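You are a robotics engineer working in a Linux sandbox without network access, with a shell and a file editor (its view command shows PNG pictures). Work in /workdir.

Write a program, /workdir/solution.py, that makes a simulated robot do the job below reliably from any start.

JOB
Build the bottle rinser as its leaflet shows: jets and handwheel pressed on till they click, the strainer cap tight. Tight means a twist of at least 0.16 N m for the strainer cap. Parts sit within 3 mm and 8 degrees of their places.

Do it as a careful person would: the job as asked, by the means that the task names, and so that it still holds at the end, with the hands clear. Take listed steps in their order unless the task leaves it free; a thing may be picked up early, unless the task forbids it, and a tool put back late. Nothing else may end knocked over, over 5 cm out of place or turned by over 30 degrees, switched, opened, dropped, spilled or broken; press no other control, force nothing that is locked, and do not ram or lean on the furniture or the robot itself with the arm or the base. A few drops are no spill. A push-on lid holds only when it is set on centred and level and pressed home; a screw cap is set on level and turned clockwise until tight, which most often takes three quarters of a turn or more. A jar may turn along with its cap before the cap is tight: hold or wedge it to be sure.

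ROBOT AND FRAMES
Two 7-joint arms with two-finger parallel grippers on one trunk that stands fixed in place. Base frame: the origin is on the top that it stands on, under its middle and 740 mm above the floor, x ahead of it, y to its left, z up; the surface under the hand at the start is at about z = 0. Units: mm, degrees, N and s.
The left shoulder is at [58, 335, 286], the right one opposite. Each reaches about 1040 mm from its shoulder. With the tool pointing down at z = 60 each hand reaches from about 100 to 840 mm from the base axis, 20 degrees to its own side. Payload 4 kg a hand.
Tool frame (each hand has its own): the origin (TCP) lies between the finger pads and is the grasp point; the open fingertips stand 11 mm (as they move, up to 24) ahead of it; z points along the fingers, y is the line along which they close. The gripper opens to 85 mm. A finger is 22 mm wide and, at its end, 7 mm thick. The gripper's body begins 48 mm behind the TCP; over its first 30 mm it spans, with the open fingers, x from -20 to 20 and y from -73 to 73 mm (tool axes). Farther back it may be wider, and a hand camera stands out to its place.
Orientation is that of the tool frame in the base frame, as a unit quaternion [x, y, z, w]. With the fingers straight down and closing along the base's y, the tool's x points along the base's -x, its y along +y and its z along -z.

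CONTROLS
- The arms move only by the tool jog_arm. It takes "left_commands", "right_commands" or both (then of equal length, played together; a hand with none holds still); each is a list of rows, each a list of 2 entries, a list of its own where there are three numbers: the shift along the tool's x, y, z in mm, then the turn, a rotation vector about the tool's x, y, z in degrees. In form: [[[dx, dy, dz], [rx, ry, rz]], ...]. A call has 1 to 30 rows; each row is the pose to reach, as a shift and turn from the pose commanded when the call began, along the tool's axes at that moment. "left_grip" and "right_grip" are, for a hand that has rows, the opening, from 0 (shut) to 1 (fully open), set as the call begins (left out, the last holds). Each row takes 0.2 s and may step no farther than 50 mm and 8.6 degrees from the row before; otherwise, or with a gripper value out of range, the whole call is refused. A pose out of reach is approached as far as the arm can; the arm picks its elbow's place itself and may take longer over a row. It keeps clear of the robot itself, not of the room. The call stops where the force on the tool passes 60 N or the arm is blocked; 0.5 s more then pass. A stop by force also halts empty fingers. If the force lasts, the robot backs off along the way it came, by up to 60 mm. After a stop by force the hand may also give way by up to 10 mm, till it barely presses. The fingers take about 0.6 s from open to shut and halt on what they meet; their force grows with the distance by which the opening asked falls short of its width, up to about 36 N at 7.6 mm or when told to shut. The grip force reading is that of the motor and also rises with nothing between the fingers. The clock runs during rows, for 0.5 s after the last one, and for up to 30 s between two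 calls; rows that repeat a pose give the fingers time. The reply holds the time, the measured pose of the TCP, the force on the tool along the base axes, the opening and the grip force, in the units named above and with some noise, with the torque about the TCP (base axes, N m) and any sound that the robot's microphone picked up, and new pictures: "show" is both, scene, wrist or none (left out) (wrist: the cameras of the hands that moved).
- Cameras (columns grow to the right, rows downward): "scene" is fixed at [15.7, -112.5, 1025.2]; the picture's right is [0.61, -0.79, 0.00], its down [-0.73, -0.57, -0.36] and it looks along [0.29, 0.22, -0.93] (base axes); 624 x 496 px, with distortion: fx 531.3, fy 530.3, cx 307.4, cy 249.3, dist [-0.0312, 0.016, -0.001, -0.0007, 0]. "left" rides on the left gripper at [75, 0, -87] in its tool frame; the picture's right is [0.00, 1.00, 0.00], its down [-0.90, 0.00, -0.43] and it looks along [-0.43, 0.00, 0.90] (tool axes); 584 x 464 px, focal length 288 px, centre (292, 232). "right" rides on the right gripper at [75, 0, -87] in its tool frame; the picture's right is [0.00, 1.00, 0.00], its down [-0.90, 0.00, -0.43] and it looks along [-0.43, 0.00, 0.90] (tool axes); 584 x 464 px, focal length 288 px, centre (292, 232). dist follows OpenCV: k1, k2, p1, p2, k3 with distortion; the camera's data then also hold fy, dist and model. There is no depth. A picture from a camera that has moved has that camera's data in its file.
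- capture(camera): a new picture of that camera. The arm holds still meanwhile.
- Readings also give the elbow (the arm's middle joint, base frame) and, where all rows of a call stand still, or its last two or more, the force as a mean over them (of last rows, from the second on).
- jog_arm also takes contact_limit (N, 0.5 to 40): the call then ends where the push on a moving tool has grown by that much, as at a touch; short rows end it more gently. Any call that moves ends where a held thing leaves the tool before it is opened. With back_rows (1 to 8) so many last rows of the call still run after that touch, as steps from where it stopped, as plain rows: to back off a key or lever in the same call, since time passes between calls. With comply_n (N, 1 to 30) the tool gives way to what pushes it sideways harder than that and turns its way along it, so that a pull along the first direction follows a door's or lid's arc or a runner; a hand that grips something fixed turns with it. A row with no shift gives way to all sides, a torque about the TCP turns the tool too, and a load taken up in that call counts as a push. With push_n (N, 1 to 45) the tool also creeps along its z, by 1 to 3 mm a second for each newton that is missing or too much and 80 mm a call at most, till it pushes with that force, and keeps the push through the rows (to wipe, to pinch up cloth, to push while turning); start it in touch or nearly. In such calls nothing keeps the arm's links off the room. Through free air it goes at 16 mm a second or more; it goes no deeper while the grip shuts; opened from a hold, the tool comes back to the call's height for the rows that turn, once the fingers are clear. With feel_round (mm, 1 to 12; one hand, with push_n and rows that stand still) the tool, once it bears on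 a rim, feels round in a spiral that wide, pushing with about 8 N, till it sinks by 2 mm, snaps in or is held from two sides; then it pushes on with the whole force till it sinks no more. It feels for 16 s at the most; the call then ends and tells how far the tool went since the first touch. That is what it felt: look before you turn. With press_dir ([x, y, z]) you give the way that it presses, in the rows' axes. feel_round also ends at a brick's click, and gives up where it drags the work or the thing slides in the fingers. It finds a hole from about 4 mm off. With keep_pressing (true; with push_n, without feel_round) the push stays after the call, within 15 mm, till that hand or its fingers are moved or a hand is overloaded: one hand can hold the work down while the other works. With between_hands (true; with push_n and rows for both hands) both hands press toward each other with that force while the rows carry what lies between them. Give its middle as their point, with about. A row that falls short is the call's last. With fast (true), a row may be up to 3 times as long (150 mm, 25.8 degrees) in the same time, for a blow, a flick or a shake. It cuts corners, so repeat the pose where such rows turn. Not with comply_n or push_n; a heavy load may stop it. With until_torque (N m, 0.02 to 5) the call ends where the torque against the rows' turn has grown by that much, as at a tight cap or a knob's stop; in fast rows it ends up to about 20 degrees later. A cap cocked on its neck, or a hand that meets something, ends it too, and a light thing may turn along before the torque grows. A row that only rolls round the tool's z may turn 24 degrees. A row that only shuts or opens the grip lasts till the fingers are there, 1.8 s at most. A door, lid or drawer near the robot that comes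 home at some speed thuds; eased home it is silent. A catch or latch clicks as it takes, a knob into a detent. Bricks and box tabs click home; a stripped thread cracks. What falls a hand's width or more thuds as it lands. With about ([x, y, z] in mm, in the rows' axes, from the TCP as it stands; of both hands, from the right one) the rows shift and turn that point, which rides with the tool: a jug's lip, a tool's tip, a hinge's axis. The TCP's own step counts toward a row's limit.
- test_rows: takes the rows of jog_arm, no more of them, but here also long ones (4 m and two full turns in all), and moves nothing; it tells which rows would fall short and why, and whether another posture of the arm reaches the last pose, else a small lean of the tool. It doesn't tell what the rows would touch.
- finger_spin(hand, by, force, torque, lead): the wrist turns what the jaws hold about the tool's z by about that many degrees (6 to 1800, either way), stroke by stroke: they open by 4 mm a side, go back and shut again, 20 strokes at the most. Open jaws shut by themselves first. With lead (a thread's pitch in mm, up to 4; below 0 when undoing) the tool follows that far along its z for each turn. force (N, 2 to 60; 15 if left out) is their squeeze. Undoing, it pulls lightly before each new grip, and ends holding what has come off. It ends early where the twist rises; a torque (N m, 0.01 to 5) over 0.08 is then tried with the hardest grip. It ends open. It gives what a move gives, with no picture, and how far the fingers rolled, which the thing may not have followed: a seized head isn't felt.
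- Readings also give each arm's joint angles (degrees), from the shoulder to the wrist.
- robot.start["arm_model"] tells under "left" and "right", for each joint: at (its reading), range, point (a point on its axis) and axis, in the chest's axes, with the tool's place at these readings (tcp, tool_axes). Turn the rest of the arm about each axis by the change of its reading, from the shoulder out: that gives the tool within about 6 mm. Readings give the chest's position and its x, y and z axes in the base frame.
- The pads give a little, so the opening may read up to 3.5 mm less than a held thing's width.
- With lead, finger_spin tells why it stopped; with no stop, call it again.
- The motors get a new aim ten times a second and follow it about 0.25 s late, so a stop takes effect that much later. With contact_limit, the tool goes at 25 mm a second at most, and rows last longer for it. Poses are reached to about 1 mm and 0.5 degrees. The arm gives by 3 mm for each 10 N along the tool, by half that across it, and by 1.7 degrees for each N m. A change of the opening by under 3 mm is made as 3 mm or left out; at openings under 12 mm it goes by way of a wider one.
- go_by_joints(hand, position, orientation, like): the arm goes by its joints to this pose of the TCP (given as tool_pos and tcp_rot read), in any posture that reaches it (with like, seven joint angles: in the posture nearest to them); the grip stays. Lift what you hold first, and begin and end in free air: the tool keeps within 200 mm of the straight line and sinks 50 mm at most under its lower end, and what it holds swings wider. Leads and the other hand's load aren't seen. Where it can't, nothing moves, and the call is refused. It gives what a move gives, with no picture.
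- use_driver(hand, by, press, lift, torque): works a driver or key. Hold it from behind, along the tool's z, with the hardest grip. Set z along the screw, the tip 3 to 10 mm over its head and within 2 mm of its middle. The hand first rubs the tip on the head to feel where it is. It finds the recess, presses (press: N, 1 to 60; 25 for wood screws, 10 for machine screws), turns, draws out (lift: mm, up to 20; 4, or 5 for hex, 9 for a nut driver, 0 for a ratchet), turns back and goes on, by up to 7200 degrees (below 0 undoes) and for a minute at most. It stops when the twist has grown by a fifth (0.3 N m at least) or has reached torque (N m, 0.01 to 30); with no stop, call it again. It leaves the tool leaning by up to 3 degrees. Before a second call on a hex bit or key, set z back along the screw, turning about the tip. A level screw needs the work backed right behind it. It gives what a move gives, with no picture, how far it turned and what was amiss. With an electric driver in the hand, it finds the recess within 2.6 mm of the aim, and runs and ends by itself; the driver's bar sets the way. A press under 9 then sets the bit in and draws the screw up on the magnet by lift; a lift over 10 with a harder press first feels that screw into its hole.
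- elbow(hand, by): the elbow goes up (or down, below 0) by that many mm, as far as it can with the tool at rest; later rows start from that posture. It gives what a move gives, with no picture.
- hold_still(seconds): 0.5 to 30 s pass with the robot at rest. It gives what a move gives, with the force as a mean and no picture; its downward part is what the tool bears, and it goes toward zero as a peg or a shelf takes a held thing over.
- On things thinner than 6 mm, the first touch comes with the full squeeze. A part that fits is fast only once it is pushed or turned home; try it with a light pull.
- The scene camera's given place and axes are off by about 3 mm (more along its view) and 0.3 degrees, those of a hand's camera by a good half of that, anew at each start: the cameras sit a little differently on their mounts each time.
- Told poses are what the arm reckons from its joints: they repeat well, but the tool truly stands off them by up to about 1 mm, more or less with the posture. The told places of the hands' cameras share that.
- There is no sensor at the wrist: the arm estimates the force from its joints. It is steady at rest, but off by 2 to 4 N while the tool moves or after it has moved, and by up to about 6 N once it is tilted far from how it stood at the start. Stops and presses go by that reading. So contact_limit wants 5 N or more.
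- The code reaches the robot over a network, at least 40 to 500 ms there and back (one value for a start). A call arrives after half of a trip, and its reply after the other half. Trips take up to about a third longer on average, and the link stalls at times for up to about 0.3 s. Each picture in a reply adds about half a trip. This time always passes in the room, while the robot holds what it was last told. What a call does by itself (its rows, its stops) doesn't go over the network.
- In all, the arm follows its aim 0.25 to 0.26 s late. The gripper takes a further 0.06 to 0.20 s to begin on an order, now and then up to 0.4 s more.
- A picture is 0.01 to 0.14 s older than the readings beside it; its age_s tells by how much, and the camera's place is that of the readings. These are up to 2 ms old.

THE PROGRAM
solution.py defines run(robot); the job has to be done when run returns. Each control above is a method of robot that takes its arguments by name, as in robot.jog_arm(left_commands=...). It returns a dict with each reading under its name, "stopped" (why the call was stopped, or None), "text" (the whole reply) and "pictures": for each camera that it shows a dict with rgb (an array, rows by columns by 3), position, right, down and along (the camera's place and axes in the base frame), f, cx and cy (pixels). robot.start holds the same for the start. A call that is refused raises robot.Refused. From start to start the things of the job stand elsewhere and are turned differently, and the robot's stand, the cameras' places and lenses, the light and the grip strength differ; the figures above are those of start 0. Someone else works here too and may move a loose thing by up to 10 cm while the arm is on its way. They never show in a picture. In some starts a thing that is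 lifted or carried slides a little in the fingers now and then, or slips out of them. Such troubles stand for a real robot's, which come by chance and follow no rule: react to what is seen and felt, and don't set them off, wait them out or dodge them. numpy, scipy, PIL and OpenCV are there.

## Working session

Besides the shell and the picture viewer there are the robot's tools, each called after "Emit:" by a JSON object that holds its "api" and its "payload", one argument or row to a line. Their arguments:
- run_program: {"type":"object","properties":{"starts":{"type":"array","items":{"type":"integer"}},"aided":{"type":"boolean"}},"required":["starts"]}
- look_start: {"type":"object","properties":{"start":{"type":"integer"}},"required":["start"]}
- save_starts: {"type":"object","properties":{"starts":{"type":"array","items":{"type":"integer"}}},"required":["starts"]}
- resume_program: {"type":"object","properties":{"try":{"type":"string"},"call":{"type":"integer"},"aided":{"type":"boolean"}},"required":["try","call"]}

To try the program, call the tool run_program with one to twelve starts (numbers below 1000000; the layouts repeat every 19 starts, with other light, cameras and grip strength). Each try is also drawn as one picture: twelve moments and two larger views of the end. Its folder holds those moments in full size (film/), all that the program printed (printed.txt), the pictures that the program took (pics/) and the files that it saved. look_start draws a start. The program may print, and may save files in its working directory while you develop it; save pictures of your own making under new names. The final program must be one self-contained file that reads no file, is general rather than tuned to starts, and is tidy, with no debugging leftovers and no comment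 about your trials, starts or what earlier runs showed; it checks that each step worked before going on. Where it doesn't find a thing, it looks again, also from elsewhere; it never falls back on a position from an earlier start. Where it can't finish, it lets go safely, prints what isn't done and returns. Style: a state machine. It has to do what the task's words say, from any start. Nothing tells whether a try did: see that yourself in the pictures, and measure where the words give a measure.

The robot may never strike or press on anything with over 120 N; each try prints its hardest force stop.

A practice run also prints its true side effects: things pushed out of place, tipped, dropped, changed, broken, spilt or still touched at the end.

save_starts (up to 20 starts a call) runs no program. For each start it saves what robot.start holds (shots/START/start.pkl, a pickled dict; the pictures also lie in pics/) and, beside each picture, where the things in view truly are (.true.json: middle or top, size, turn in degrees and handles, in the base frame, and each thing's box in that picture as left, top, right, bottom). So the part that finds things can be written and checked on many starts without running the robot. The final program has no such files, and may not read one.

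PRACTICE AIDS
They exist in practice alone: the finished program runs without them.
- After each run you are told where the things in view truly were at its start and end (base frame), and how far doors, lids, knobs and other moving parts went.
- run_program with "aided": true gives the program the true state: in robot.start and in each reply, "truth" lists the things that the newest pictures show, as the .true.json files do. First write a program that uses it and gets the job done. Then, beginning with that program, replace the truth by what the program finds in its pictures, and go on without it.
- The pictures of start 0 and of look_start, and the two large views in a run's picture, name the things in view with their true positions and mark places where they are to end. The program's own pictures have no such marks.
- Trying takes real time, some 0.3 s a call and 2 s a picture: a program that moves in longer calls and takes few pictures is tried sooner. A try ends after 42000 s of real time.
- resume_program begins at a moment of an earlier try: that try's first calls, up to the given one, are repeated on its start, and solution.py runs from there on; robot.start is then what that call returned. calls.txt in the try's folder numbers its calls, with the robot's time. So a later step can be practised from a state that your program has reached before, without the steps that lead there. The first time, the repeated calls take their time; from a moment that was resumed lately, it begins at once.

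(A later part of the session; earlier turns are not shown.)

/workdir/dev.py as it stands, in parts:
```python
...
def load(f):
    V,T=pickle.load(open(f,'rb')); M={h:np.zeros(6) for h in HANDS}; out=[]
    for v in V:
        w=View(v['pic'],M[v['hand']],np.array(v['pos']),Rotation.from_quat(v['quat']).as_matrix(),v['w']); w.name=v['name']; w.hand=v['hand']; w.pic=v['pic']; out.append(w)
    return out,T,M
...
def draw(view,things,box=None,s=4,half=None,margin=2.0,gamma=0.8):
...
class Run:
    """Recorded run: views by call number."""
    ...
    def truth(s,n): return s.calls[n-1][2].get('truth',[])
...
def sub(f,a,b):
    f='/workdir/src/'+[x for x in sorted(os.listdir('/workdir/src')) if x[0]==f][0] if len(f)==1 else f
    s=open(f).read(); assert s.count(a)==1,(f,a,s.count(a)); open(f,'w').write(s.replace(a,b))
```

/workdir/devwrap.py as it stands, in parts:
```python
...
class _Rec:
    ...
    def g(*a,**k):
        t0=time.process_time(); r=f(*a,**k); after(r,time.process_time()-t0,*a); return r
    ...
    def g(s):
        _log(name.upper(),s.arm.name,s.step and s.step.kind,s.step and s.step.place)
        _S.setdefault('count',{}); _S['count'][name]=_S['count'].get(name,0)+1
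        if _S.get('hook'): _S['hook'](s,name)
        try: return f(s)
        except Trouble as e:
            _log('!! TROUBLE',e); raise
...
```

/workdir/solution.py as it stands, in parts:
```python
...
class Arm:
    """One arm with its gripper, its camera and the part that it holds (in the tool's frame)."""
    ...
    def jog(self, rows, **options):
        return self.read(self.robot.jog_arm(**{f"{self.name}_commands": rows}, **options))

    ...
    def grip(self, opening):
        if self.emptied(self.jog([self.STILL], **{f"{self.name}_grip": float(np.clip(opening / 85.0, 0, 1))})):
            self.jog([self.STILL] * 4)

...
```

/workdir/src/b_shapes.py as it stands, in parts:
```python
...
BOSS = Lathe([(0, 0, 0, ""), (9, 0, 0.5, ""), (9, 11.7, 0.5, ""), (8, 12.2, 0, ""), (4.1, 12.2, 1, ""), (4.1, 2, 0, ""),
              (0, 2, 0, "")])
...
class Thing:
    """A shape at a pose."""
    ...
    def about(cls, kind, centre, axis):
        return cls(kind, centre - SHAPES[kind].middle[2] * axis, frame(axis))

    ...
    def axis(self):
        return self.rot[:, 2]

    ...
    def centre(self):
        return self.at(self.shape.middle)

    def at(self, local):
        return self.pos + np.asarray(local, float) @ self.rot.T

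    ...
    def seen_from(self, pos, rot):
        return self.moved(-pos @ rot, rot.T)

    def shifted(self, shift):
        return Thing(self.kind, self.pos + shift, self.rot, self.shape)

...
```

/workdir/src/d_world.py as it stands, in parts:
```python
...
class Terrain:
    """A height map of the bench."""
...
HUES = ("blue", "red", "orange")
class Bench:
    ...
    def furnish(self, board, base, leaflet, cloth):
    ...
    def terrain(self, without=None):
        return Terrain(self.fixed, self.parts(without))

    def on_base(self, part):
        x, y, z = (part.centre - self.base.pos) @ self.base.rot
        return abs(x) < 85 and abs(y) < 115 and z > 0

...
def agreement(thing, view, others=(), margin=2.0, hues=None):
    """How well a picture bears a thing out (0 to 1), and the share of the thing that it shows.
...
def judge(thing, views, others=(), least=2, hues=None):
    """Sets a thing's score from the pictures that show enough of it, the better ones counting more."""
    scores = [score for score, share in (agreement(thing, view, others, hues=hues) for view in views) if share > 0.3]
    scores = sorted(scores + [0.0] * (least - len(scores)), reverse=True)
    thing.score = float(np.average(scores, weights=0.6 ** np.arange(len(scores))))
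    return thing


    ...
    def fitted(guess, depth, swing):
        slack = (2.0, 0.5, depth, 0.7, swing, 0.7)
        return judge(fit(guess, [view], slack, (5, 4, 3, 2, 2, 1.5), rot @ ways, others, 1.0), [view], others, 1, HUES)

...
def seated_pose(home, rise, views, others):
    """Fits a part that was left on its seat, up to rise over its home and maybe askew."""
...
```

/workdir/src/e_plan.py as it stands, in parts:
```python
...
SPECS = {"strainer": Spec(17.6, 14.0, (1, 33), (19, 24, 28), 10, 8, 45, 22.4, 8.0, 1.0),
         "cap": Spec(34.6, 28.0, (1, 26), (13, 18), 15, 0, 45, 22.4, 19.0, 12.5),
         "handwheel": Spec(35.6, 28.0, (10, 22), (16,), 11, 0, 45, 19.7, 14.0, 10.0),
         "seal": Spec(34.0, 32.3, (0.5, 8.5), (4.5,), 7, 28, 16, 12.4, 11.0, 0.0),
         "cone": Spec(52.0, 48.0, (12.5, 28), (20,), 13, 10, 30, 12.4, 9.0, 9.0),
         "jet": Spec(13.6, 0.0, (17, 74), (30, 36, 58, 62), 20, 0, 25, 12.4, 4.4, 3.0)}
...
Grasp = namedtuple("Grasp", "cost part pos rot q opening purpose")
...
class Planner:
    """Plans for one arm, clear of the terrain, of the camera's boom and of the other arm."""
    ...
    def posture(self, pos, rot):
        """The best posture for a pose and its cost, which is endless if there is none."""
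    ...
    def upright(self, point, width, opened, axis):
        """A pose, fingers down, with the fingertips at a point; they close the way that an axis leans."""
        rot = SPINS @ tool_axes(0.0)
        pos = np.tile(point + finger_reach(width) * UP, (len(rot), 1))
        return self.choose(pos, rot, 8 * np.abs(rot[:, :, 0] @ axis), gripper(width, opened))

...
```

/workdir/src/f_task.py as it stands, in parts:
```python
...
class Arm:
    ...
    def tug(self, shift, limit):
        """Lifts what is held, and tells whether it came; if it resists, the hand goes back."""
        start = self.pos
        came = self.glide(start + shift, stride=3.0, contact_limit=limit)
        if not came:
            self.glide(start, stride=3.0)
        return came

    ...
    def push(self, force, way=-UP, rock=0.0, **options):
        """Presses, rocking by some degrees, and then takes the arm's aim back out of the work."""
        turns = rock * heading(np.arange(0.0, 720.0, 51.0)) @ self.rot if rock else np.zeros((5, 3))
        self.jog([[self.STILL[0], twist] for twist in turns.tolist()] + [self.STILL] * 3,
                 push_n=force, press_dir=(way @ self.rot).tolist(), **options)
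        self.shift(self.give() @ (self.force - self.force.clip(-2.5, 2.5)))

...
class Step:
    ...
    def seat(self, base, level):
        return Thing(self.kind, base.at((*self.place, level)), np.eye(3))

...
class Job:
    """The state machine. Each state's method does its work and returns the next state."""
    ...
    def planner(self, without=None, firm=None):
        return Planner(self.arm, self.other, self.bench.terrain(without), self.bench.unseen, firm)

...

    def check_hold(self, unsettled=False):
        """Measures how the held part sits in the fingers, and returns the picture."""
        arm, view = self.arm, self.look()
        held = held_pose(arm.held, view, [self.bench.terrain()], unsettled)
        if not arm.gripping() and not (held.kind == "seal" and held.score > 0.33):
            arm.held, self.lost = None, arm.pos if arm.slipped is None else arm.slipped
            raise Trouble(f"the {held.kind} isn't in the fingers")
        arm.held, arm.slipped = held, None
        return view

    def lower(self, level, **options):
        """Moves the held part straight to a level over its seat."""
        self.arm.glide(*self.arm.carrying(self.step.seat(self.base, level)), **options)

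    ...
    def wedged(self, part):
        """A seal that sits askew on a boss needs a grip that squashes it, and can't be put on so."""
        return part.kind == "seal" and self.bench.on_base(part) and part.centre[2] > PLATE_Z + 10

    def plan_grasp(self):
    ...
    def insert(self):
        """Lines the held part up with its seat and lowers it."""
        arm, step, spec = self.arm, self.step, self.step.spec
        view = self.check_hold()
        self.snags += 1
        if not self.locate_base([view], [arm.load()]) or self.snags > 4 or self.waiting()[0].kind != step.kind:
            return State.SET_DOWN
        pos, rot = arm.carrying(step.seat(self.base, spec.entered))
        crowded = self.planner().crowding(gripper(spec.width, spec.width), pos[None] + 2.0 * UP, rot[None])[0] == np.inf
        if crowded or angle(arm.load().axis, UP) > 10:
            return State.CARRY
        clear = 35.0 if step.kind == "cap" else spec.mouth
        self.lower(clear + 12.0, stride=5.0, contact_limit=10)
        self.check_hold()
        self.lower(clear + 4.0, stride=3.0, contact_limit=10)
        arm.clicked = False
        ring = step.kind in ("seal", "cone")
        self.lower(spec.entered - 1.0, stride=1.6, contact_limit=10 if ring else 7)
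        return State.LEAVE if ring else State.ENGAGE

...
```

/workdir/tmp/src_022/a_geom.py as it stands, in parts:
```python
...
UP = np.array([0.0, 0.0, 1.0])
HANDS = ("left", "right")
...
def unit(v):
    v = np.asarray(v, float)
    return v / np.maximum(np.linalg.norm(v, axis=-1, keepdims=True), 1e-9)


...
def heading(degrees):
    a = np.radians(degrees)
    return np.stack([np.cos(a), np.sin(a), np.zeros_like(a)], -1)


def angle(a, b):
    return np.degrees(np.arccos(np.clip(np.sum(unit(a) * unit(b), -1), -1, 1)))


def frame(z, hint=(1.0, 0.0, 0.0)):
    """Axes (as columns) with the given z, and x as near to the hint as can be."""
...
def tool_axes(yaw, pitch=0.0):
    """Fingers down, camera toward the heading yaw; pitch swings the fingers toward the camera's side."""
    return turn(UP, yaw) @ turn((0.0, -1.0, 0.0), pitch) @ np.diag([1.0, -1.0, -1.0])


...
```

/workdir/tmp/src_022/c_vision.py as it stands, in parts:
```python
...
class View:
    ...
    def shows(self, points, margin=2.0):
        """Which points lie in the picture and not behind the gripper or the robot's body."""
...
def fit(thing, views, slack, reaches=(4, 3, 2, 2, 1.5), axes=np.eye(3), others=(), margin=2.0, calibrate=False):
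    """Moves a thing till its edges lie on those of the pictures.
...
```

View /workdir/tmp/o.png

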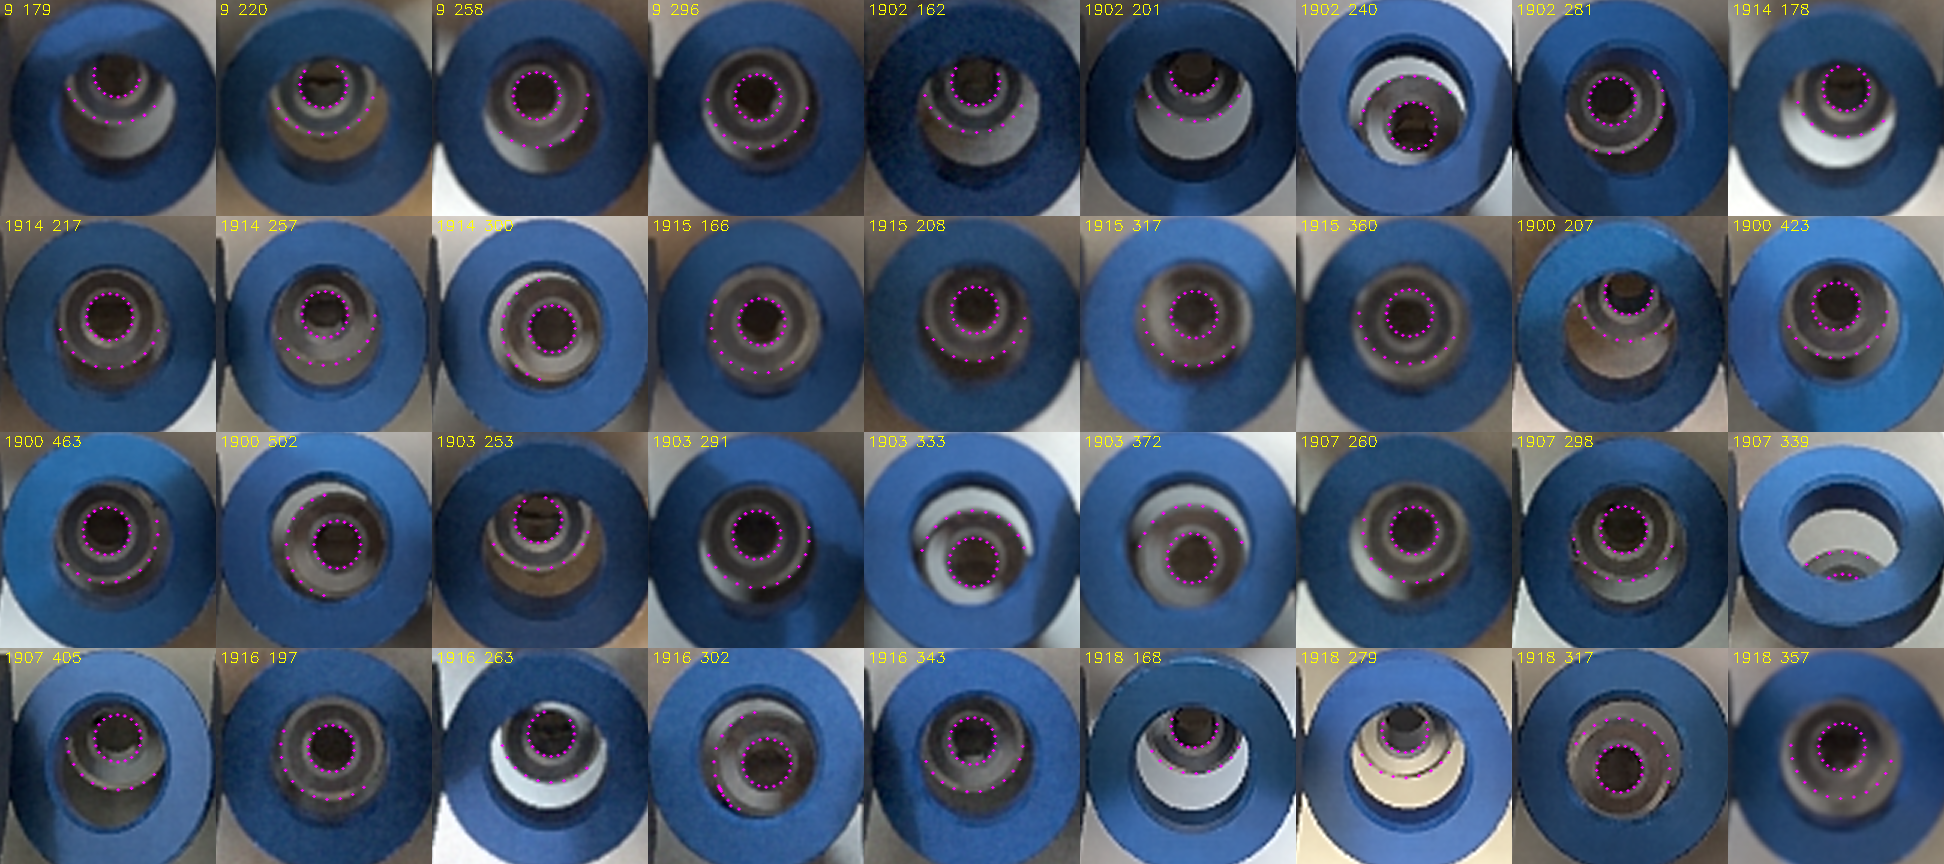

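```bash
cd /workdir && python3 - <<'E'
from dev import sub
sub('f','''        self.lower(clear + 12.0, stride=5.0, contact_limit=10)
        self.check_hold()
''','''        self.lower(clear + 12.0, stride=5.0, contact_limit=10)
        view = self.check_hold()
        if step.kind == "seal":
            self.sight_boss(view)
''')
sub('f','''    def check_hold(self, unsettled=False):''','''    def sight_boss(self, view):
        """Places the base by the step's boss alone, as it shows through the held seal."""
        boss, seal = Thing("base", self.step.seat(self.base, 0.0).pos, np.eye(3), BOSS), [self.arm.load()]
        seen = fit(boss, [view], (1.5, 1.5, 0.05, 0.01, 0.01, 0.01), (4, 3, 2, 1.5), others=seal)
        if agreement(seen, view, seal)[0] > 0.45:
            self.base = self.base.shifted(seen.pos - boss.pos)

    def check_hold(self, unsettled=False):''')
E
cat tmp/xlib.py; W=200 ./lg 028_start1900 303 312; sed -n 305,312p runs/028_start1900/calls.txt
cat > tmp/sp.py <<'E'
from dev import *
R=Run('028_start1900')
caps=[i+1 for i,c in enumerate(R.calls) if c[0]=='capture']
home=Thing('seal',[369.8,70.7,38.2],np.eye(3))
for n in (215,228,241,253,266,286,298,348,361,373):
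    V=[R.view(k) for k in [c for c in caps if c<=n][-2:]]
    t=min([t for t in R.truth(n) if t['name']=='cup seal'],key=lambda t:np.linalg.norm(np.array(t['centre'])[:2]-(370,70)))
    p=seated_pose(home,12.4,V,[])
    res=[]
    for way in heading(np.arange(0,360.,30)):
      for lean in (0.3,0.6):
        o=Thing.about('seal',home.centre+9*UP+3*way,unit(UP+lean*way))
        res.append(judge(fit(o,V,(3,3,3,8,8,8),(4,3,3,2,2,1.5)),V,hues=HUES))
    b=max(res,key=by_score)
    print(n,t['tilt'],'| now %d %.2f'%(angle(p.axis,UP),p.score),p.centre-t['centre'],'| best %d %.2f'%(angle(b.axis,UP),b.score),b.centre-t['centre'],b.axis)
E
python3 - < tmp/sp.py
```

```text
import pickle,time
class X:
    def __init__(s,robot):
        s.robot=robot; s.last=robot.start; s.cmd={h:s.pose(h) for h in HANDS}; s.saved=[]
        st=pickle.load(open('/workdir/shots/0/start.pkl','rb')) if 'arm_model' not in robot.start else robot.start
        s.ch={h:Chain(st['arm_model'][h],np.array(st['chest position'])) for h in HANDS}
    def pose(s,h): return np.array(s.last[h+'_tool_pos']),Rotation.from_quat(s.last[h+'_tcp_rot']).as_matrix()
    def rep(s,n,h,r):
        s.last=r
        ex=[l for l in r['text'].split('\n') if not l.startswith(('left_','right_','chest','t:','left joints','right joints','hardest','stops so'))]
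        print(n,'t',r['t'],r[h+'_tool_pos'],'F',r[h+'_ft_force'],'w',r[h+'_gripper_width'],[e[:150] for e in ex])
    def go(s,h,p,R):
        p=np.array(p,float); c=s.ch[h]
        Q=c.postures(p,R); P,_,_=c.forward(Q)
        cost=-P[:,3,2]+5*np.maximum(0,12-c.margin(Q))**2+300*(Q[:,5]<0)+np.abs(Q[:,0])*0.5+np.abs(Q[:,2])*0.5
        r=s.robot.go_by_joints(hand=h,position=p.tolist(),orientation=Rotation.from_matrix(R).as_quat().tolist(),like=Q[np.argmin(cost)].tolist())
        if r['stopped']: print(r['stopped'])
        s.last=r; s.cmd[h]=(p,R)
    def jog(s,h,p,n=None,grip=None,name=None,**k):
        p0,R=s.cmd[h]; d=(np.array(p,float)-p0)@R
        n=n or max(1,int(np.ceil(np.linalg.norm(d)/20)))
        a={h+'_commands':[[(d*(i+1)/n).tolist(),[0,0,0]] for i in range(n)]}
        if grip is not None: a[h+'_grip']=grip/85
        r=s.robot.jog_arm(**a,**k); s.last=r
        s.cmd[h]=(np.array(p,float),R) if not (r['stopped'] or k) else (s.pose(h)[0],R)
        if name: s.rep(name,h,r)
        return r
    def by(s,h,d,**k): return s.jog(h,s.cmd[h][0]+d,**k)
    def snap(s,h,n=''):
        r=s.robot.capture(camera=h)
        s.saved.append(dict(name=n,hand=h,pic=r['pictures'][h],pos=s.last[h+'_tool_pos'],quat=s.last[h+'_tcp_rot'],w=s.last[h+'_gripper_width']))
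        print('  truth',n,[(t['name'][-6:],t['centre'],t['tilt']) for t in r.get('truth',[]) if abs(t['centre'][0]-330)<80 and abs(t['centre'][1])<110])
        pickle.dump((s.saved,[]),open('data.pkl','wb'))
303 update {} 0.1s
303 PICK right seal [43. 70.8]
303 part [366.2 71.5 51.7] 0.84 err [0.2 0.5 0.7] tilt 30/32 setbacks 2 | grasp ('3.2', 'movi', 52.0, 'lean 30', '[ 0. -0. 24.4]') 3.5s
304 jog r {grip0.61} [406.4, 90.3, 145.5] F [-1.6, 0.5, 0.6] w 51.9 
307 jog r {cl10} [355.5, 68.5, 76.7] F [0.9, 0.5, 1.7] w 51.9 
308 jog r {cl8} [354.9, 70.1, 68.8] F [0.8, 0.0, 2.0] w 51.9 
309 jog r {grip0.32} [355.2, 69.0, 69.0] F [-1.0, -1.7, 3.4] w 34.0 
310 jog r {cl9} [355.6, 69.2, 70.1] F [-0.4, -0.5, 0.6] w 34.0 ['row 4: touch
311 jog r [355.6, 69.2, 70.1] F [0.1, -0.6, 4.3] w 34.0 
312 jog r {grip0.51} [355.4, 69.2, 68.9] F [0.7, -0.2, 2.4] w 42.8 
312 !! TROUBLE the seal didn't come along
312 RECOVER right seal [43. 70.8]
305 631.9 s go_by_joints
306 632.0 s capture
307 633.6 s jog_arm
308 634.9 s jog_arm
309 636.1 s jog_arm
310 637.4 s jog_arm
311 638.1 s jog_arm
312 639.1 s jog_arm
215 25 | now 6 0.92 [ 0.03  1.04 -2.71] | best 5 0.92 [ 0.07  1.04 -2.66] [0.1  0.02 0.99]
228 33 | now 6 0.87 [ 0.62  0.63 -4.33] | best 17 0.87 [0.97 0.5  0.47] [-0.25  0.19  0.95]
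241 41 | now 18 0.75 [ 0.88 -0.65 -1.27] | best 39 0.82 [0.14 0.19 1.19] [-0.48  0.42  0.77]
253 35 | now 12 0.86 [ 0.59  0.32 -0.83] | best 12 0.85 [ 0.58  0.37 -0.67] [-0.19  0.11  0.98]
266 36 | now 13 0.83 [ 1.07  0.61 -0.28] | best 35 0.85 [0.46 0.89 1.33] [-0.44  0.36  0.82]
286 36 | now 12 0.86 [ 0.81 -1.76 -1.52] | best 12 0.87 [ 0.82 -1.77 -1.52] [-0.18  0.11  0.98]
298 32 | now 8 0.88 [ 0.48 -1.25 -4.18] | best 11 0.87 [ 0.69 -1.19 -2.01] [-0.19  0.04  0.98]
348 22 | now 20 0.91 [-0.02  0.74  0.73] | best 14 0.92 [ 0.43  0.81 -2.52] [-0.07 -0.23  0.97]
361 31 | now 13 0.87 [ 0.36  1.31 -1.08] | best 15 0.87 [ 0.35  1.28 -1.02] [-0.17 -0.21  0.96]
373 33 | now 14 0.84 [ 0.7   1.27 -2.55] | best 32 0.86 [-0.28  1.04  0.6 ] [-0.54 -0.    0.84]
```

```bash
cd /workdir && cat > tmp/x_wedge.py <<'E'

np.set_printoptions(precision=1,suppress=True,linewidth=200)
def run(robot):
    a=Arm(robot,'right')
    def rep(n):
        r=robot.capture(camera='right')
        print(n,a.pos,'F',a.force,'w',a.width,[(t['name'][-4:],t['centre'],t['tilt']) for t in r.get('truth',[]) if t['name']=='rinser base' or np.linalg.norm(np.array(t['centre'][:2])-(370,70))<30])
    rep('start')
    a.grip(0.0); rep('grip')
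    about=((np.array([370,70.7,50.])-a.pos)@a.rot).tolist()
    z=a.pos[2]
    for f in (6,9,12):
        turns=8*heading(np.arange(0.0,720.0,51.0))@a.rot
        r=a.jog([[a.STILL[0],t] for t in turns.tolist()]+[a.STILL]*3,push_n=f,press_dir=(UP@a.rot).tolist(),about=about)
        print(r['stopped'],r['t']); rep('pull %d'%f)
        if a.pos[2]>z+12: break
E
cat src/*.py tmp/x_wedge.py > solution.py
```

```text
(no output)
```

Emit:
{"api": "resume_program", "payload": {
  "try": "028_start1900",
  "call": 309,
  "aided": true
}}

```text
start 1900: the program ran to its end; ended at 642 s after 5 calls; force stops 0; side effects: rinser seal4 is still touched; picture: runs/029_start1900/film.png
truly, at the start (base frame, mm): cup seal middle [249.0, 340.0, 17.0], turned 168.0 degrees; neck cone middle [199.0, 167.0, 20.0], turned -79.0 degrees; cup seal middle [332.0, 367.0, 5.0], turned -138.0 degrees; neck cone middle [345.0, 173.0, 26.0], turned -90.0 degrees; cup seal middle [142.0, 293.0, 5.0], turned 113.0 degrees; neck cone middle [439.0, 308.0, 26.0], turned 118.0 degrees; cup seal middle [357.0, -162.0, 17.0], turned -90.0 degrees; neck cone middle [439.0, 185.0, 26.0], turned -19.0 degrees; mesh strainer middle [299.0, -308.0, 29.0], turned 37.0 degrees; spray jet middle [514.0, 30.0, 10.0], turned -159.0 degrees; spray jet middle [445.0, -182.0, 57.0], turned -90.0 degrees; spray jet middle [395.0, -311.0, 22.0], turned -128.0 degrees; spray jet middle [342.0, -307.0, 22.0], turned 46.0 degrees; strainer cap middle [398.0, -231.0, 26.0], turned -105.0 degrees; valve handwheel middle [236.0, -160.0, 23.0], turned -74.0 degrees; rinser leaflet middle [631.0, 13.0, 133.0], turned -90.0 degrees
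truly, at the end (base frame, mm): cup seal middle [249.0, 340.0, 17.0], turned 168.0 degrees; neck cone middle [199.0, 167.0, 20.0], turned -79.0 degrees; cup seal middle [332.0, 367.0, 5.0], turned -138.0 degrees; neck cone middle [345.0, 173.0, 26.0], turned -90.0 degrees; cup seal middle [142.0, 293.0, 5.0], turned 113.0 degrees; neck cone middle [439.0, 308.0, 26.0], turned 118.0 degrees; cup seal middle [365.0, 70.0, 96.0], turned 66.0 degrees; neck cone middle [439.0, 185.0, 26.0], turned -19.0 degrees; spray jet middle [514.0, 30.0, 10.0], turned -159.0 degrees; strainer cap middle [377.0, -83.0, 64.0], turned -143.0 degrees; valve handwheel middle [290.0, -83.0, 59.0], turned 30.0 degrees; rinser base middle [342.0, 5.0, 36.0], turned -89.0 degrees; yellow parts board middle [347.0, 0.0, 14.0], turned -90.0 degrees; rinser leaflet middle [631.0, 13.0, 133.0], turned -90.0 degrees; blue work t-shirt middle [355.0, 568.0, 44.0], its own corners (two of the hem, then the upper outer ends) [[449.0, 577.0, 5.0], [344.0, 548.0, 2.0], [435.0, 697.0, 12.0], [424.0, 508.0, 1.0]], the middle of its top edge [244.0, 600.0, 5.0], 12% lying open
start [355.1  69.2  68.9] F [-1.  -1.7  3.4] w 34.0 [('seal', [366.0, 71.0, 51.0], 32), ('base', [337.0, 1.0, 36.0], 0)]
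grip [355.1  69.2  68.9] F [-1.5 -0.7  3. ] w 34.0 [('seal', [366.0, 71.0, 51.0], 32), ('base', [337.0, 1.0, 36.0], 0)]
None 641.7
pull 6 [354.   68.7 113.5] F [0.7 0.9 1.4] w 34.0 [('seal', [365.0, 70.0, 96.0], 32), ('base', [342.0, 5.0, 36.0], 0)]
```

```bash
cd /workdir && python3 - <<'E'
from dev import sub
sub('f','''    def screw(self):''','''    def work_loose(self):
        """Pulls lightly on a part that is stuck, while rocking it; tells whether it came."""
        start = self.pos
        self.grip(0.0)
        self.push(6, UP, 8.0, about=self.held.centre.tolist())
        return self.pos[2] > start[2] + 10

    def screw(self):''')
sub('f','''        if not arm.tug(12.0 * (part.axis if part.axis[2] > 0.97 else UP), 9 if self.bench.on_base(part) else 20):
''','''        came = arm.tug(12.0 * (part.axis if part.axis[2] > 0.97 else UP), 9 if self.bench.on_base(part) else 20)
        if not (came or self.wedged(part) and arm.work_loose()):
''')
E
grep -n "FUZZ" runs/028_start1907/log.txt | cut -c1-100; B=1 W=200 ./lg 028_start1907 740 800 | grep -v "update\|SEARCH"; python3 - <<'E'
from dev import *
R=Run('028_start1907')
caps=[i+1 for i,c in enumerate(R.calls) if c[0]=='capture']
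ims=[draw(R.view(n),[],s=1) for n in caps[-8:-4]]
cv2.imwrite('tmp/o.png',np.vstack([np.hstack(ims[:2]),np.hstack(ims[2:])]))
E
```

```text
55:  69  268.4 !! FUZZ DROP strainer [ 246.  -364.1   76.7]
91:  98  323.9 !! FUZZ DROP strainer [ 288.3 -268.3  107.6]
128: 128  389.9 !! FUZZ DROP strainer [ 276.9 -361.7   85.6]
434: 374  929.0 !! FUZZ DROP seal [181.2 137.6  75.2]
705: 590 1334.6 !! FUZZ DROP jet [ 278.7 -209.7  140.7]
873: 729 1655.2 !! FUZZ DROP jet [231.3 133.6 205.8]
926: 773 1742.4 !! FUZZ DROP jet [240.8  67.7 179.1]
748 PICK left jet [-43. -15.2]
748 part [259.1 351. 21.6] 0.72 err [ 0.1 1. -0.4] tilt 94/95 setbacks 0 | grasp ('2.7', 'pass', 31.6, 'lean 24', '[25.2 0. 29.8]') 0.6s
757 held [26.2 -0.1 27.2] pitch -73.7 d [ 0.9 -0.1 -2.4] 3.7 score 0.42 err [ 1.9 -0. 0.2] tilt 98/95 0.0s
757 OFFER left jet [-43. -15.2]
760 held [26.9 -0.5 30.8] pitch -69.4 d [ 0.8 -0.4 3.6] 4.3 score 0.55 err [-0.8 1.1 0. ] tilt 38/39 0.4s
760 TAKE left jet [-43. -15.2]
771 held [ 0.3 -0.6 76.1] pitch -0.2 d [ 0.4 -0.6 0.1] 0.8 score 0.59 err [0.5 1.9 0.7] tilt 38/39 0.0s
773 !! FUZZ DROP jet [240.8 67.7 179.1]
775 !! TROUBLE fuzz drop of jet
778 held [ 0.3 -0.6 76.1] pitch -0.2 d [0. 0. 0.] 0.0 score 0.09 err [ 6.8 -52.3 118.2] tilt 6/1 0.3s
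778 !! TROUBLE the jet isn't in the fingers
793 PICK left jet [-43. -15.2]
793 part [268.5 79.3 47.1] 0.64 err [ 0.5 0.3 -0.9] tilt 94/95 setbacks 0 | grasp None 1.0s
798 PICK left jet [-43. -15.2]
798 part [268.3 78.9 47.1] 0.64 err [ 0.3 -0.1 -0.9] tilt 94/95 setbacks 1 | grasp None 1.1s
798 NUDGE left jet [-43. -15.2]
798 !! TROUBLE no way to get at the jet
```

View /workdir/tmp/o.png

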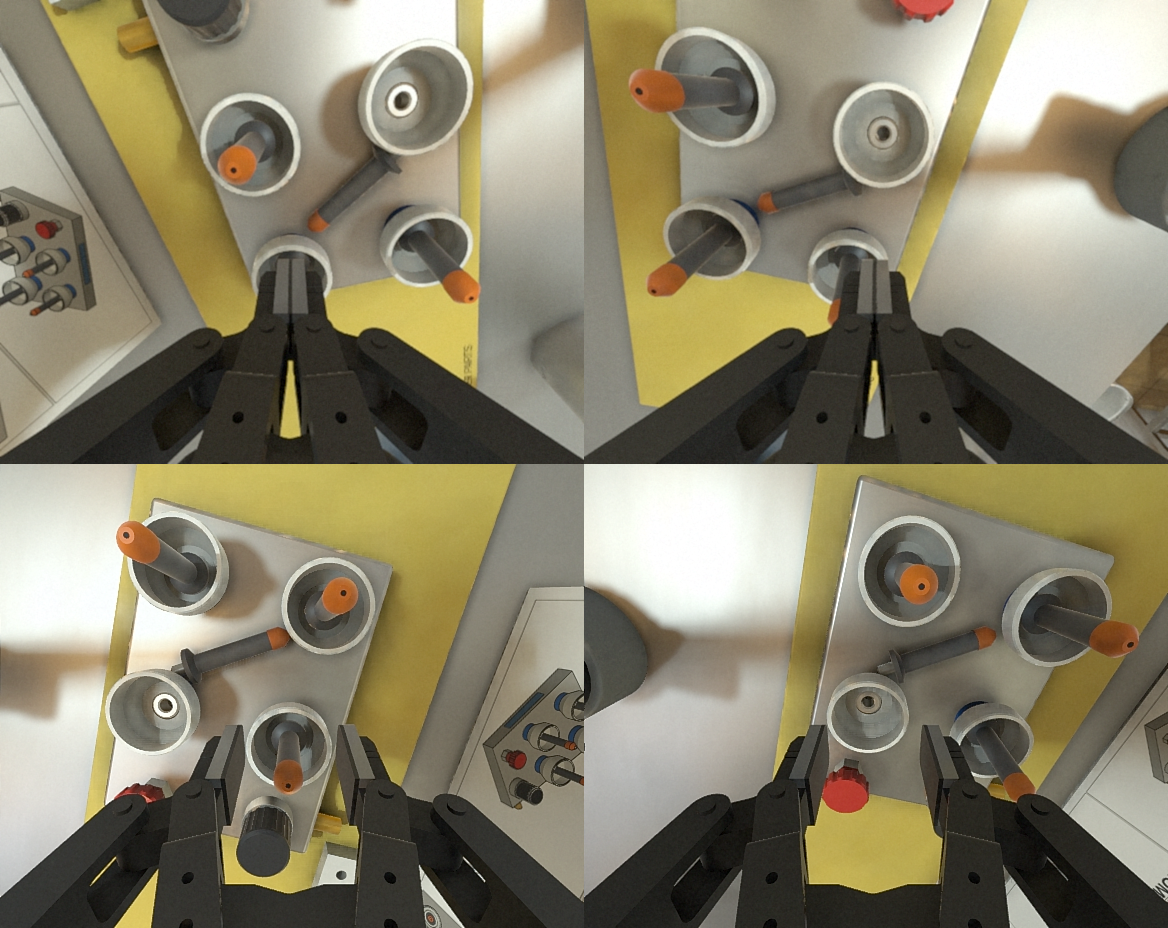

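```bash
cd /workdir && python3 - <<'E'
from dev import sub
sub('e','''    def clears(self, points, pos, rot, radius, height):''','''    def skew_grasp(self, jet):
        """A grasp from above that takes a lying jet aslant, so that the fingers swing it into line; or None."""
        opening = 44.0
        for height in (33.0, 45.0, 57.0):
            point = jet.at((0, 0, height))
            pose = self.upright(point - 5.0 * UP, SPECS["jet"].width, opening, np.cross(UP, jet.axis))
            along = pose.rot[:, 0] @ jet.axis if pose else 0.0
            if abs(along) > 0.72:
                axis = unit(np.sign(along) * pose.rot[:, 0] + jet.axis[2] * UP)
                swung = Thing("jet", point - height * axis, frame(axis))
                return Grasp(pose.cost, swung, pose.pos, pose.rot, pose.q, opening, for_passing)
        return None

    def clears(self, points, pos, rot, radius, height):''')
sub('f','''        return restaged if not direct or restaged and restaged.cost + 4 < direct.cost else direct
''','''        if direct and not (restaged and restaged.cost + 4 < direct.cost):
            return direct
        return restaged or (planner.skew_grasp(part) if part.kind == "jet" else None)
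''')
E
cat > tmp/sk.py <<'E'
from dev import *
R=Run('028_start1907')
class F:
    class Refused(Exception): pass
    start=R.start
J=Job(F())
base=Thing('base',[277,50,38.],np.eye(3))
J.bench.furnish(Thing('board',[297,50,12.],np.eye(3)),base,Thing('leaflet',[472,-27,0.],np.eye(3)),np.zeros(Terrain.CELLS,bool)); J.base=base; J.bench.unseen=42
for s in J.steps:
    if s.kind=='jet' and s.place[0]<0 and s.place[1]<0: J.step=s
    else: J.bench.fitted[s]=s.seat(base,s.spec.home); s.done=True
for h in HANDS:
    a=J.arms[h]; a.q=Planner(a,J.arms['left' if h=='right' else 'right'],J.bench.terrain(),42).posture(a.rest,tool_axes(90.*a.side))[0]; a.pos=a.rest; a.rot=tool_axes(90.*a.side)
for c,yaw in [((268.3,79),30),((277,78),45),((277,78),0),((277,78),90),((277,78),135),((280,70),60),((277,105),90),((300,78),0),((277,50),80),((270,85),20)]:
    J.part=Thing.about('jet',np.array([*c,47.5]),unit(heading(float(yaw))-0.085*UP))
    t=time.time(); g=J.plan_grasp()
    print(c,yaw,g and ('%.1f'%g.cost,g.purpose.__name__,g.opening,'lean %d'%angle(g.rot[:,2],-UP),'skew %d'%angle(g.part.axis,J.part.axis),g.part.seen_from(g.pos,g.rot).pos),'%.1fs'%(time.time()-t))
E
python3 - < tmp/sk.py
```

```text
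(268.3, 79) 30 ('6.2', 'for_passing', 44.0, 'lean 0', 'skew 29', array([-44.84,   0.  ,  15.69])) 1.2s
(277, 78) 45 None 1.2s
(277, 78) 0 ('3.8', 'for_passing', 23.6, 'lean 4', 'skew 0', array([-30.  ,  -0.  ,  17.99])) 0.3s
(277, 78) 90 ('5.3', 'for_passing', 23.6, 'lean 4', 'skew 0', array([-33.  ,   0.  ,  17.99])) 0.3s
(277, 78) 135 ('6.7', 'for_passing', 44.0, 'lean 0', 'skew 34', array([44.84,  0.  , 15.69])) 1.3s
(280, 70) 60 ('6.2', 'for_passing', 44.0, 'lean 0', 'skew 29', array([-44.84,   0.  ,  15.69])) 1.2s
(277, 105) 90 ('11.4', 'for_moving', 23.6, 'lean 15', 'skew 0', array([-25.19,   0.  ,  10.73])) 1.2s
(300, 78) 0 ('4.1', 'for_passing', 23.6, 'lean 5', 'skew 0', array([26.54,  0.  , 12.78])) 0.3s
(277, 50) 80 None 0.9s
(270, 85) 20 ('4.9', 'for_passing', 44.0, 'lean 0', 'skew 19', array([-44.84,   0.  ,  15.69])) 1.1s
```

```bash
cd /workdir && python3 - <<'E'
from dev import sub
sub('e','if abs(along) > 0.72:','if abs(along) > 0.68:')
sub('f','''        top = skin[skin[:, 2] > skin[:, 2].max() - 0.7].mean(0)
        pose = self.planner(part).upright(top - 6.0 * way, 0.0, 0.0, np.cross(UP, way))
''','''        tops = [skin[skin[:, 2] > skin[:, 2].max() - 0.7].mean(0)]
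        tops += [part.at((0, 0, height)) + 6.5 * UP for height in (35, 65) if part.kind == "jet"]
        poses = (self.planner(part).upright(top - 6.0 * way, 0.0, 0.0, np.cross(UP, way)) for top in tops)
        pose = next(filter(None, poses), None)
''')
E
python3 - < tmp/sk.py | head -3
for r in 1918 1903 1916 1907; do echo == $r; grep "TROUBLE\|REFUSED" runs/028_start$r/log.txt | grep -v "fuzz\|isn't in the\|no way to get" | cut -c1-110; done; B=1 W=180 ./lg 028_start1903 80 230 | grep "update\|SURVEY\|TROUBLE\|FUZZ\|part" | cut -c1-150
```

```text
(268.3, 79) 30 ('6.2', 'for_passing', 44.0, 'lean 0', 'skew 29', array([-44.84,   0.  ,  15.69])) 1.2s
(277, 78) 45 ('7.8', 'for_passing', 44.0, 'lean 0', 'skew 44', array([-32.88,   0.  ,  16.7 ])) 1.2s
(277, 78) 0 ('3.8', 'for_passing', 23.6, 'lean 4', 'skew 0', array([-30.  ,  -0.  ,  17.99])) 0.3s
== 1918
 724 1643.2    REFUSED go_by_joints it found no way there; nothing moved
== 1903
 478  932.5    REFUSED go_by_joints it found no way there; nothing moved
 480  934.6    REFUSED go_by_joints it found no way there; nothing moved
 482  937.0    REFUSED go_by_joints it found no way there; nothing moved
 483  937.0    REFUSED go_by_joints it found no way there; nothing moved
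 485  939.6    REFUSED go_by_joints it found no way there; nothing moved
 486  939.6    REFUSED go_by_joints it found no way there; nothing moved
 488  941.5    REFUSED go_by_joints it found no way there; nothing moved
 488  941.5 !! TROUBLE no free way to the pose
== 1916
 485  990.3    REFUSED go_by_joints it found no way there; nothing moved
 694 1409.8    REFUSED go_by_joints it found no way there; nothing moved
== 1907
 158  445.4    REFUSED go_by_joints it found no way there; nothing moved
 160  447.4    REFUSED go_by_joints it found no way there; nothing moved
 546 1228.1    REFUSED go_by_joints it found no way there; nothing moved
 667 1496.6    REFUSED go_by_joints it found no way there; nothing moved
83 part [233.8 36.4 29.1] 0.79 err [-1.2 0.4 0.1] tilt 0/0 setbacks 0 | grasp ('2.5', 'seat', 35.6, 'lean 9', '[-0.6 0. 47. ]') 1.0s
110 part [ 382.2 -282.3 26.1] 0.85 err [ 0.2 -0.3 0.1] tilt 0/0 setbacks 0 | grasp ('0.8', 'seat', 52.6, 'lean 0', '[ 0. 0. 33.9]') 3.6s
121 !! FUZZ DROP cap [ 372.6 -101.6 121.6]
123 !! TROUBLE fuzz drop of cap
126 !! TROUBLE the cap isn't in the fingers
135 update {} 2.4s ('jet', [445, -182, 58], 0.8) ('jet', [322, -291, 23], 0.71) ('jet', [484, -86, 18], 0.58) ('jet', [379, -391, 10], 0.52) ('seal', 
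139 part [ 379.8 -137.8 29.4] 0.70 err [-0.2 -0.8 -0.6] tilt 90/90 setbacks 0 | grasp ('7.7', 'seat', 52.6, 'lean 22', '[-16.9 0. 24.5]') 1.6s
181 part [ 315.2 -345.2 23.4] 0.73 err [ 0.2 -0.2 0.4] tilt 2/0 setbacks 0 | grasp ('0.9', 'seat', 53.6, 'lean 18', '[-5.5 -0. 31.7]') 0.7s
209 part [ 390. -182.8 16.7] 0.97 err [ 0. 0.2 -0.3] tilt 0/0 setbacks 0 | grasp ('3.0', 'seat', 52.0, 'lean 19', '[-9. -0. 26.]') 0.8s
221 !! FUZZ DROP seal [391.1 -50.3 131.1]
223 !! TROUBLE fuzz drop of seal
226 !! TROUBLE the seal isn't in the fingers
```

```bash
cd /workdir && grep -n "SURVEY\|FUZZ\|TROUBLE" runs/028_start1903/log.txt | cut -c1-110; W=180 ./lg 028_start1903 466 500 | cut -c1-170; python3 - <<'E'
from dev import *
R=Run('028_start1903')
for n in range(474,490):
    nm,k,r=R.calls[n-1]
    if nm=='go_by_joints': print(n,k['hand'],np.round(k['position']),np.round(k['like']),'REF' if isinstance(r,str) else np.round(r[k['hand']+'_joint angles']))
E
```

```text
1:   0    0.0 SURVEY left None None
51:  65  210.8 !! FUZZ DROP strainer [234.9  34.9  83.8]
54:  67  213.3 !! TROUBLE fuzz drop of strainer
59:  70  216.0 !! TROUBLE the strainer isn't in the fingers
122: 121  300.2 !! FUZZ DROP cap [ 372.6 -101.6  121.6]
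125: 123  302.5 !! TROUBLE fuzz drop of cap
130: 126  305.1 !! TROUBLE the cap isn't in the fingers
247: 221  534.2 !! FUZZ DROP seal [391.1 -50.3 131.1]
250: 223  536.3 !! TROUBLE fuzz drop of seal
255: 226  539.0 !! TROUBLE the seal isn't in the fingers
577: 488  941.5 !! TROUBLE no free way to the pose
581: 489  942.5 SURVEY right cone [-43.   70.8]
614: 531 1035.0 SURVEY left cone [-43.   70.8]
727: 635 1237.2 !! FUZZ DROP jet [ 297.1 -273.6   87.7]
730: 637 1239.3 !! TROUBLE fuzz drop of jet
735: 640 1241.9 !! TROUBLE the jet isn't in the fingers
822: 712 1389.0 !! FUZZ DROP jet [ 346.3 -205.1  121.1]
825: 714 1391.4 !! TROUBLE fuzz drop of jet
830: 717 1394.1 !! TROUBLE the jet isn't in the fingers
470 base True [326.9 -0.5 37.7] yaw 0.56 score 0.86
470 seated [-0.7 -0.4 -0.9] tilt 1.2 score 0.86 err [-0.3 0.4 -0.3] tilt 1/0 0.1s
470 CHOOSE left cone [43. 70.8]
471 INSPECT right cone [-43. 70.8]
475 update {'cone': 1} 1.4s
475 CHOOSE right cone [-43. 70.8]
475 SEARCH right cone [-43. 70.8]
478 REFUSED go_by_joints it found no way there; nothing moved
480 REFUSED go_by_joints it found no way there; nothing moved
481 jog r [193.5, -426.8, 278.7] F [1.5, -0.9, 0.3] w 22.8 
482 REFUSED go_by_joints it found no way there; nothing moved
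483 REFUSED go_by_joints it found no way there; nothing moved
484 jog r [250.1, -427.8, 348.2] F [1.1, -1.2, 1.9] w 22.8 
485 REFUSED go_by_joints it found no way there; nothing moved
486 REFUSED go_by_joints it found no way there; nothing moved
487 jog r [277.0, -429.7, 381.6] F [1.3, -1.2, 1.0] w 22.8 ['right hand out of reach, approached as far as the arm can: row 5 (row 5: joint 6, 7 at its end (1 is at the s
488 REFUSED go_by_joints it found no way there; nothing moved
488 !! TROUBLE no free way to the pose
488 RECOVER right cone [-43. 70.8]
489 jog r [276.9, -429.6, 382.5] F [0.1, -0.9, 0.4] w 22.8 ['right hand out of reach, approached as far as the arm can: row 1 (row 1: joint 6, 7 at its end (1 is at the s
489 CHOOSE right cone [-43. 70.8]
489 SURVEY right cone [-43. 70.8]
491 jog l {grip1.0} [330.1, 430.0, 299.7] F [-1.8, -1.7, -0.3] w 85.2 
474 right [ 180. -418.   98.] [ -12.   31.   39.  133.  -19.   55. -158.] [ -11.   31.   40.  133.  -20.   55. -157.]
476 right [ 218. -413.  169.] [  10.   29.   64.  125.  -20.   74. -157.] [  11.   29.   64.  125.  -21.   75. -156.]
478 right [  56. -439.  169.] [ -42.   18.   61.  135.   -9.   65. -159.] REF
479 right [ 137. -426.  208.] [  -4.   13.   68.  130.   -9.   76. -169.] [  -4.   13.   68.  130.   -9.   76. -168.]
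480 right [  56. -439.  169.] [ -42.   18.   61.  135.   -9.   65. -159.] REF
482 right [  56. -439.  169.] [ -42.   18.   61.  135.   -9.   65. -159.] REF
483 right [  56. -439.  209.] [ -35.   10.   64.  131.   -3.   74. -167.] REF
485 right [  56. -439.  169.] [ -42.   18.   61.  135.   -9.   65. -159.] REF
486 right [  56. -439.  209.] [ -35.   10.   64.  131.   -3.   74. -167.] REF
488 right [  56. -439.  169.] [ -42.   18.   61.  135.   -9.   65. -159.] REF
```

```bash
cd /workdir && grep "update" runs/028_start1903/log.txt | grep "('" | python3 -c "
import sys,re
for l in sys.stdin: print(l[:40],re.findall(r\"\('cone', (.*?)\)\",l))
" | cut -c1-220; B=1 W=180 ./lg 028_start1903 515 580 | grep -v update | head -20
for r in 022_start6 022_start9 022_start10 022_start11 022_start13 023_start1902 023_start1914 023_start1915 028_start1918 028_start1916 028_start1907 028_start1900; do grep -m1 "update" runs/$r/log.txt | python3 -c "
import sys,re
for l in sys.stdin: print('$r',l[16:36],[(k,s) for k,s in re.findall(r\"\('(\w+)', \[.*?\], ([\d.]+)\)\",l) if float(s)<{'jet':0.48,'seal':.6,'hand':.5,'cap':.62,'cone':.68,'stra':.62}[k]])
"; done
```

```text
  51  151.3    update {} 36.9s ('jet', [ ['[345, 173, 26], 0.9', '[430, 173, 26], 0.89', '[201, 313, 20], 0.81', '[106, -400, 26], 0.51']
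  79  224.7    update {} 0.7s ('jet', [4 ['[344, 175, 27], 0.92', '[430, 176, 26], 0.9', '[201, 313, 20], 0.81', '[106, -400, 26], 0.51']
 135  314.6    update {} 2.4s ('jet', [4 ['[344, 175, 27], 0.92', '[430, 176, 26], 0.9', '[201, 313, 20], 0.81', '[106, -400, 26], 0.51']
 235  547.8    update {} 0.3s ('jet', [4 ['[344, 173, 26], 0.9', '[430, 176, 26], 0.9', '[201, 313, 20], 0.81', '[106, -400, 26], 0.51']
 517  991.6    update {} 11.2s ('jet', [ ['[73, 402, 26], 0.61']
 531 1035.0    update {'cone': 1} 4.8s ( []
 559 1082.5    update {} 7.9s ('jet', [4 ['[489, 267, 25], 0.76']
 649 1253.5    update {} 1.1s ('jet', [4 []
 726 1407.0    update {} 2.9s ('jet', [3 []
523 SEARCH left cone [-43. 70.8]
531 SURVEY left cone [-43. 70.8]
564 PICK left cone [-43. 70.8]
564 part [488.2 266.5 22.8] 0.86 err [-0.8 0.5 1.8] tilt 32/30 setbacks 0 | grasp ('1.2', 'seat', 70.0, 'lean 11', '[-6.8 0. 33.1]') 0.6s
573 held [-5.1 -0.1 33.7] pitch 15.9 d [ 1.5 -0.1 0.2] 4.0 score 0.86 err [0.7 0.6 0.9] tilt 28/30 0.0s
575 INSERT left cone [-43. 70.8]
576 held [-5.1 -0.1 33.7] pitch 16.5 d [-0. 0. -0.] 0.6 score 0.77 err [-0.2 1.2 1.7] tilt 1/3 0.0s
578 held [-5.3 -0.1 33.7] pitch 16.9 d [-0.2 -0. -0. ] 0.5 score 0.76 err [-0.6 0.5 1.9] tilt 0/2 0.0s
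580 LEAVE left cone [-43. 70.8]
022_start6 pdate {'jet': 1} 32. [('jet', '0.44')]
022_start9 pdate {} 12.4s ('jet []
022_start10 pdate {'jet': 1} 14. [('jet', '0.46'), ('seal', '0.57')]
022_start11 pdate {} 37.2s ('jet [('cone', '0.49')]
022_start13 pdate {} 18.7s ('jet []
023_start1902 pdate {} 13.8s ('jet []
023_start1914 pdate {} 14.2s ('jet []
023_start1915 pdate {} 35.2s ('jet []
028_start1918 pdate {} 18.4s ('jet []
028_start1916 pdate {} 41.7s ('jet [('cone', '0.64')]
028_start1907 pdate {} 37.3s ('jet [('stra', '0.58')]
028_start1900 pdate {} 40.2s ('jet []
```

```bash
cd /workdir && python3 - <<'E'
from dev import *
R=Run('028_start1903')
caps=[i+1 for i,c in enumerate(R.calls) if c[0]=='capture' and i<52]
V=[R.view(n) for n in caps]
ims=[]
for p in ([489,266,22],[106,-400,26],[73,402,26]):
    p=np.array(p,float)
    for v in [v for v in V if v.shows(p[None])[0]][:6]:
        im=draw(v,[Thing.about('cone',p,UP)],half=50,s=2,margin=500); cv2.putText(im,'%d a%d'%(v.n,angle(v.pos-p,UP)),(3,14),0,0.5,(0,0,255),1); ims.append(im)
    while len(ims)%6: ims.append(ims[0]*0)
cv2.imwrite('tmp/o.png',np.vstack([np.hstack(ims[i:i+6]) for i in range(0,len(ims),6)]))
E
B=1 W=250 ./lg 022_start11 0 700 | grep "update {'\|SURVEY\|SEARCH\|part.*" | cut -c1-130 | head -30
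```

```text
0 SURVEY left None None
56 part [ 196.5 -138.6 17.1] 0.63 err [0.5 0.4 0.1] tilt 0/0 setbacks 0 | grasp ('0.9', 'seat', 35.6, 'lean 19', '[-8.2 -0. 46.2]'
84 part [ 379.3 -261.1 26.1] 0.82 err [-0.7 0.9 0.1] tilt 0/0 setbacks 0 | grasp ('0.8', 'seat', 52.6, 'lean 0', '[ 0. 0. 33.9]') 
122 part [ 254.3 -270.3 23. ] 0.76 err [ 0.3 0.7 -0. ] tilt 0/0 setbacks 0 | grasp ('1.1', 'seat', 53.6, 'lean 19', '[-5.5 0. 31.7
150 part [ 325.5 -179.2 16.6] 0.98 err [-0.5 0.8 -0.4] tilt 0/0 setbacks 0 | grasp ('2.4', 'seat', 52.0, 'lean 19', '[-9. 0. 26.]'
190 part [211.8 293.6 12.7] 0.76 err [-0.2 -0.4 -1.3] tilt 7/38 setbacks 0 | grasp ('18.6', 'seat', 44.0, 'lean 34', '[-9.7 0. 26.
234 part [320.3 368. 4.5] 0.95 err [ 0.3 -1. -0.5] tilt 0/0 setbacks 0 | grasp ('3.7', 'seat', 52.0, 'lean 30', '[-9.7 -0. 26.5]')
272 part [ 99.1 142. 4.4] 0.96 err [ 0.1 -1. -0.6] tilt 0/0 setbacks 0 | grasp ('3.9', 'seat', 52.0, 'lean 30', '[-9.8 0. 26.5]') 
312 part [432.3 182.6 25.7] 0.95 err [ 0.3 -1.4 -0.3] tilt 0/0 setbacks 0 | grasp ('0.7', 'seat', 70.0, 'lean 0', '[ 0. -0. 34.3]'
337 part [361.2 176.7 25.7] 0.94 err [ 0.2 -1.3 -0.3] tilt 0/0 setbacks 0 | grasp ('0.6', 'seat', 70.0, 'lean 0', '[ 0. 0. 34.3]')
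362 part [309. 255. 25.8] 0.95 err [-0. -1. -0.2] tilt 0/0 setbacks 0 | grasp ('0.7', 'seat', 70.0, 'lean 10', '[-3.5 0. 34. ]') 1
388 part [493.8 283.6 19.8] 0.86 err [ 0.8 -1.4 -0.2] tilt 27/25 setbacks 0 | grasp ('1.0', 'seat', 70.0, 'lean 6', '[-6.8 0. 33.1
416 part [ 408.4 -313.3 23.8] 0.67 err [0.4 0.7 1.8] tilt 95/95 setbacks 0 | grasp ('1.7', 'pass', 31.6, 'lean 4', '[30. 0. 16.5]'
463 part [471.7 22.3 22.4] 0.61 err [ 0.7 -1.7 0.4] tilt 94/95 setbacks 0 | grasp ('3.6', 'pass', 31.6, 'lean 4', '[36. 0. 18.]') 
509 part [465.3 -24.6 20. ] 0.65 err [-0.7 0.4 1. ] tilt 89/89 setbacks 0 | grasp ('2.2', 'pass', 31.6, 'lean 1', '[30. 0. 19.5]')
555 part [ 338.6 -356.5 18.5] 0.66 err [0.6 0.5 1.5] tilt 79/80 setbacks 0 | grasp ('3.2', 'pass', 31.6, 'lean 22', '[-29.5 0. 12.
```

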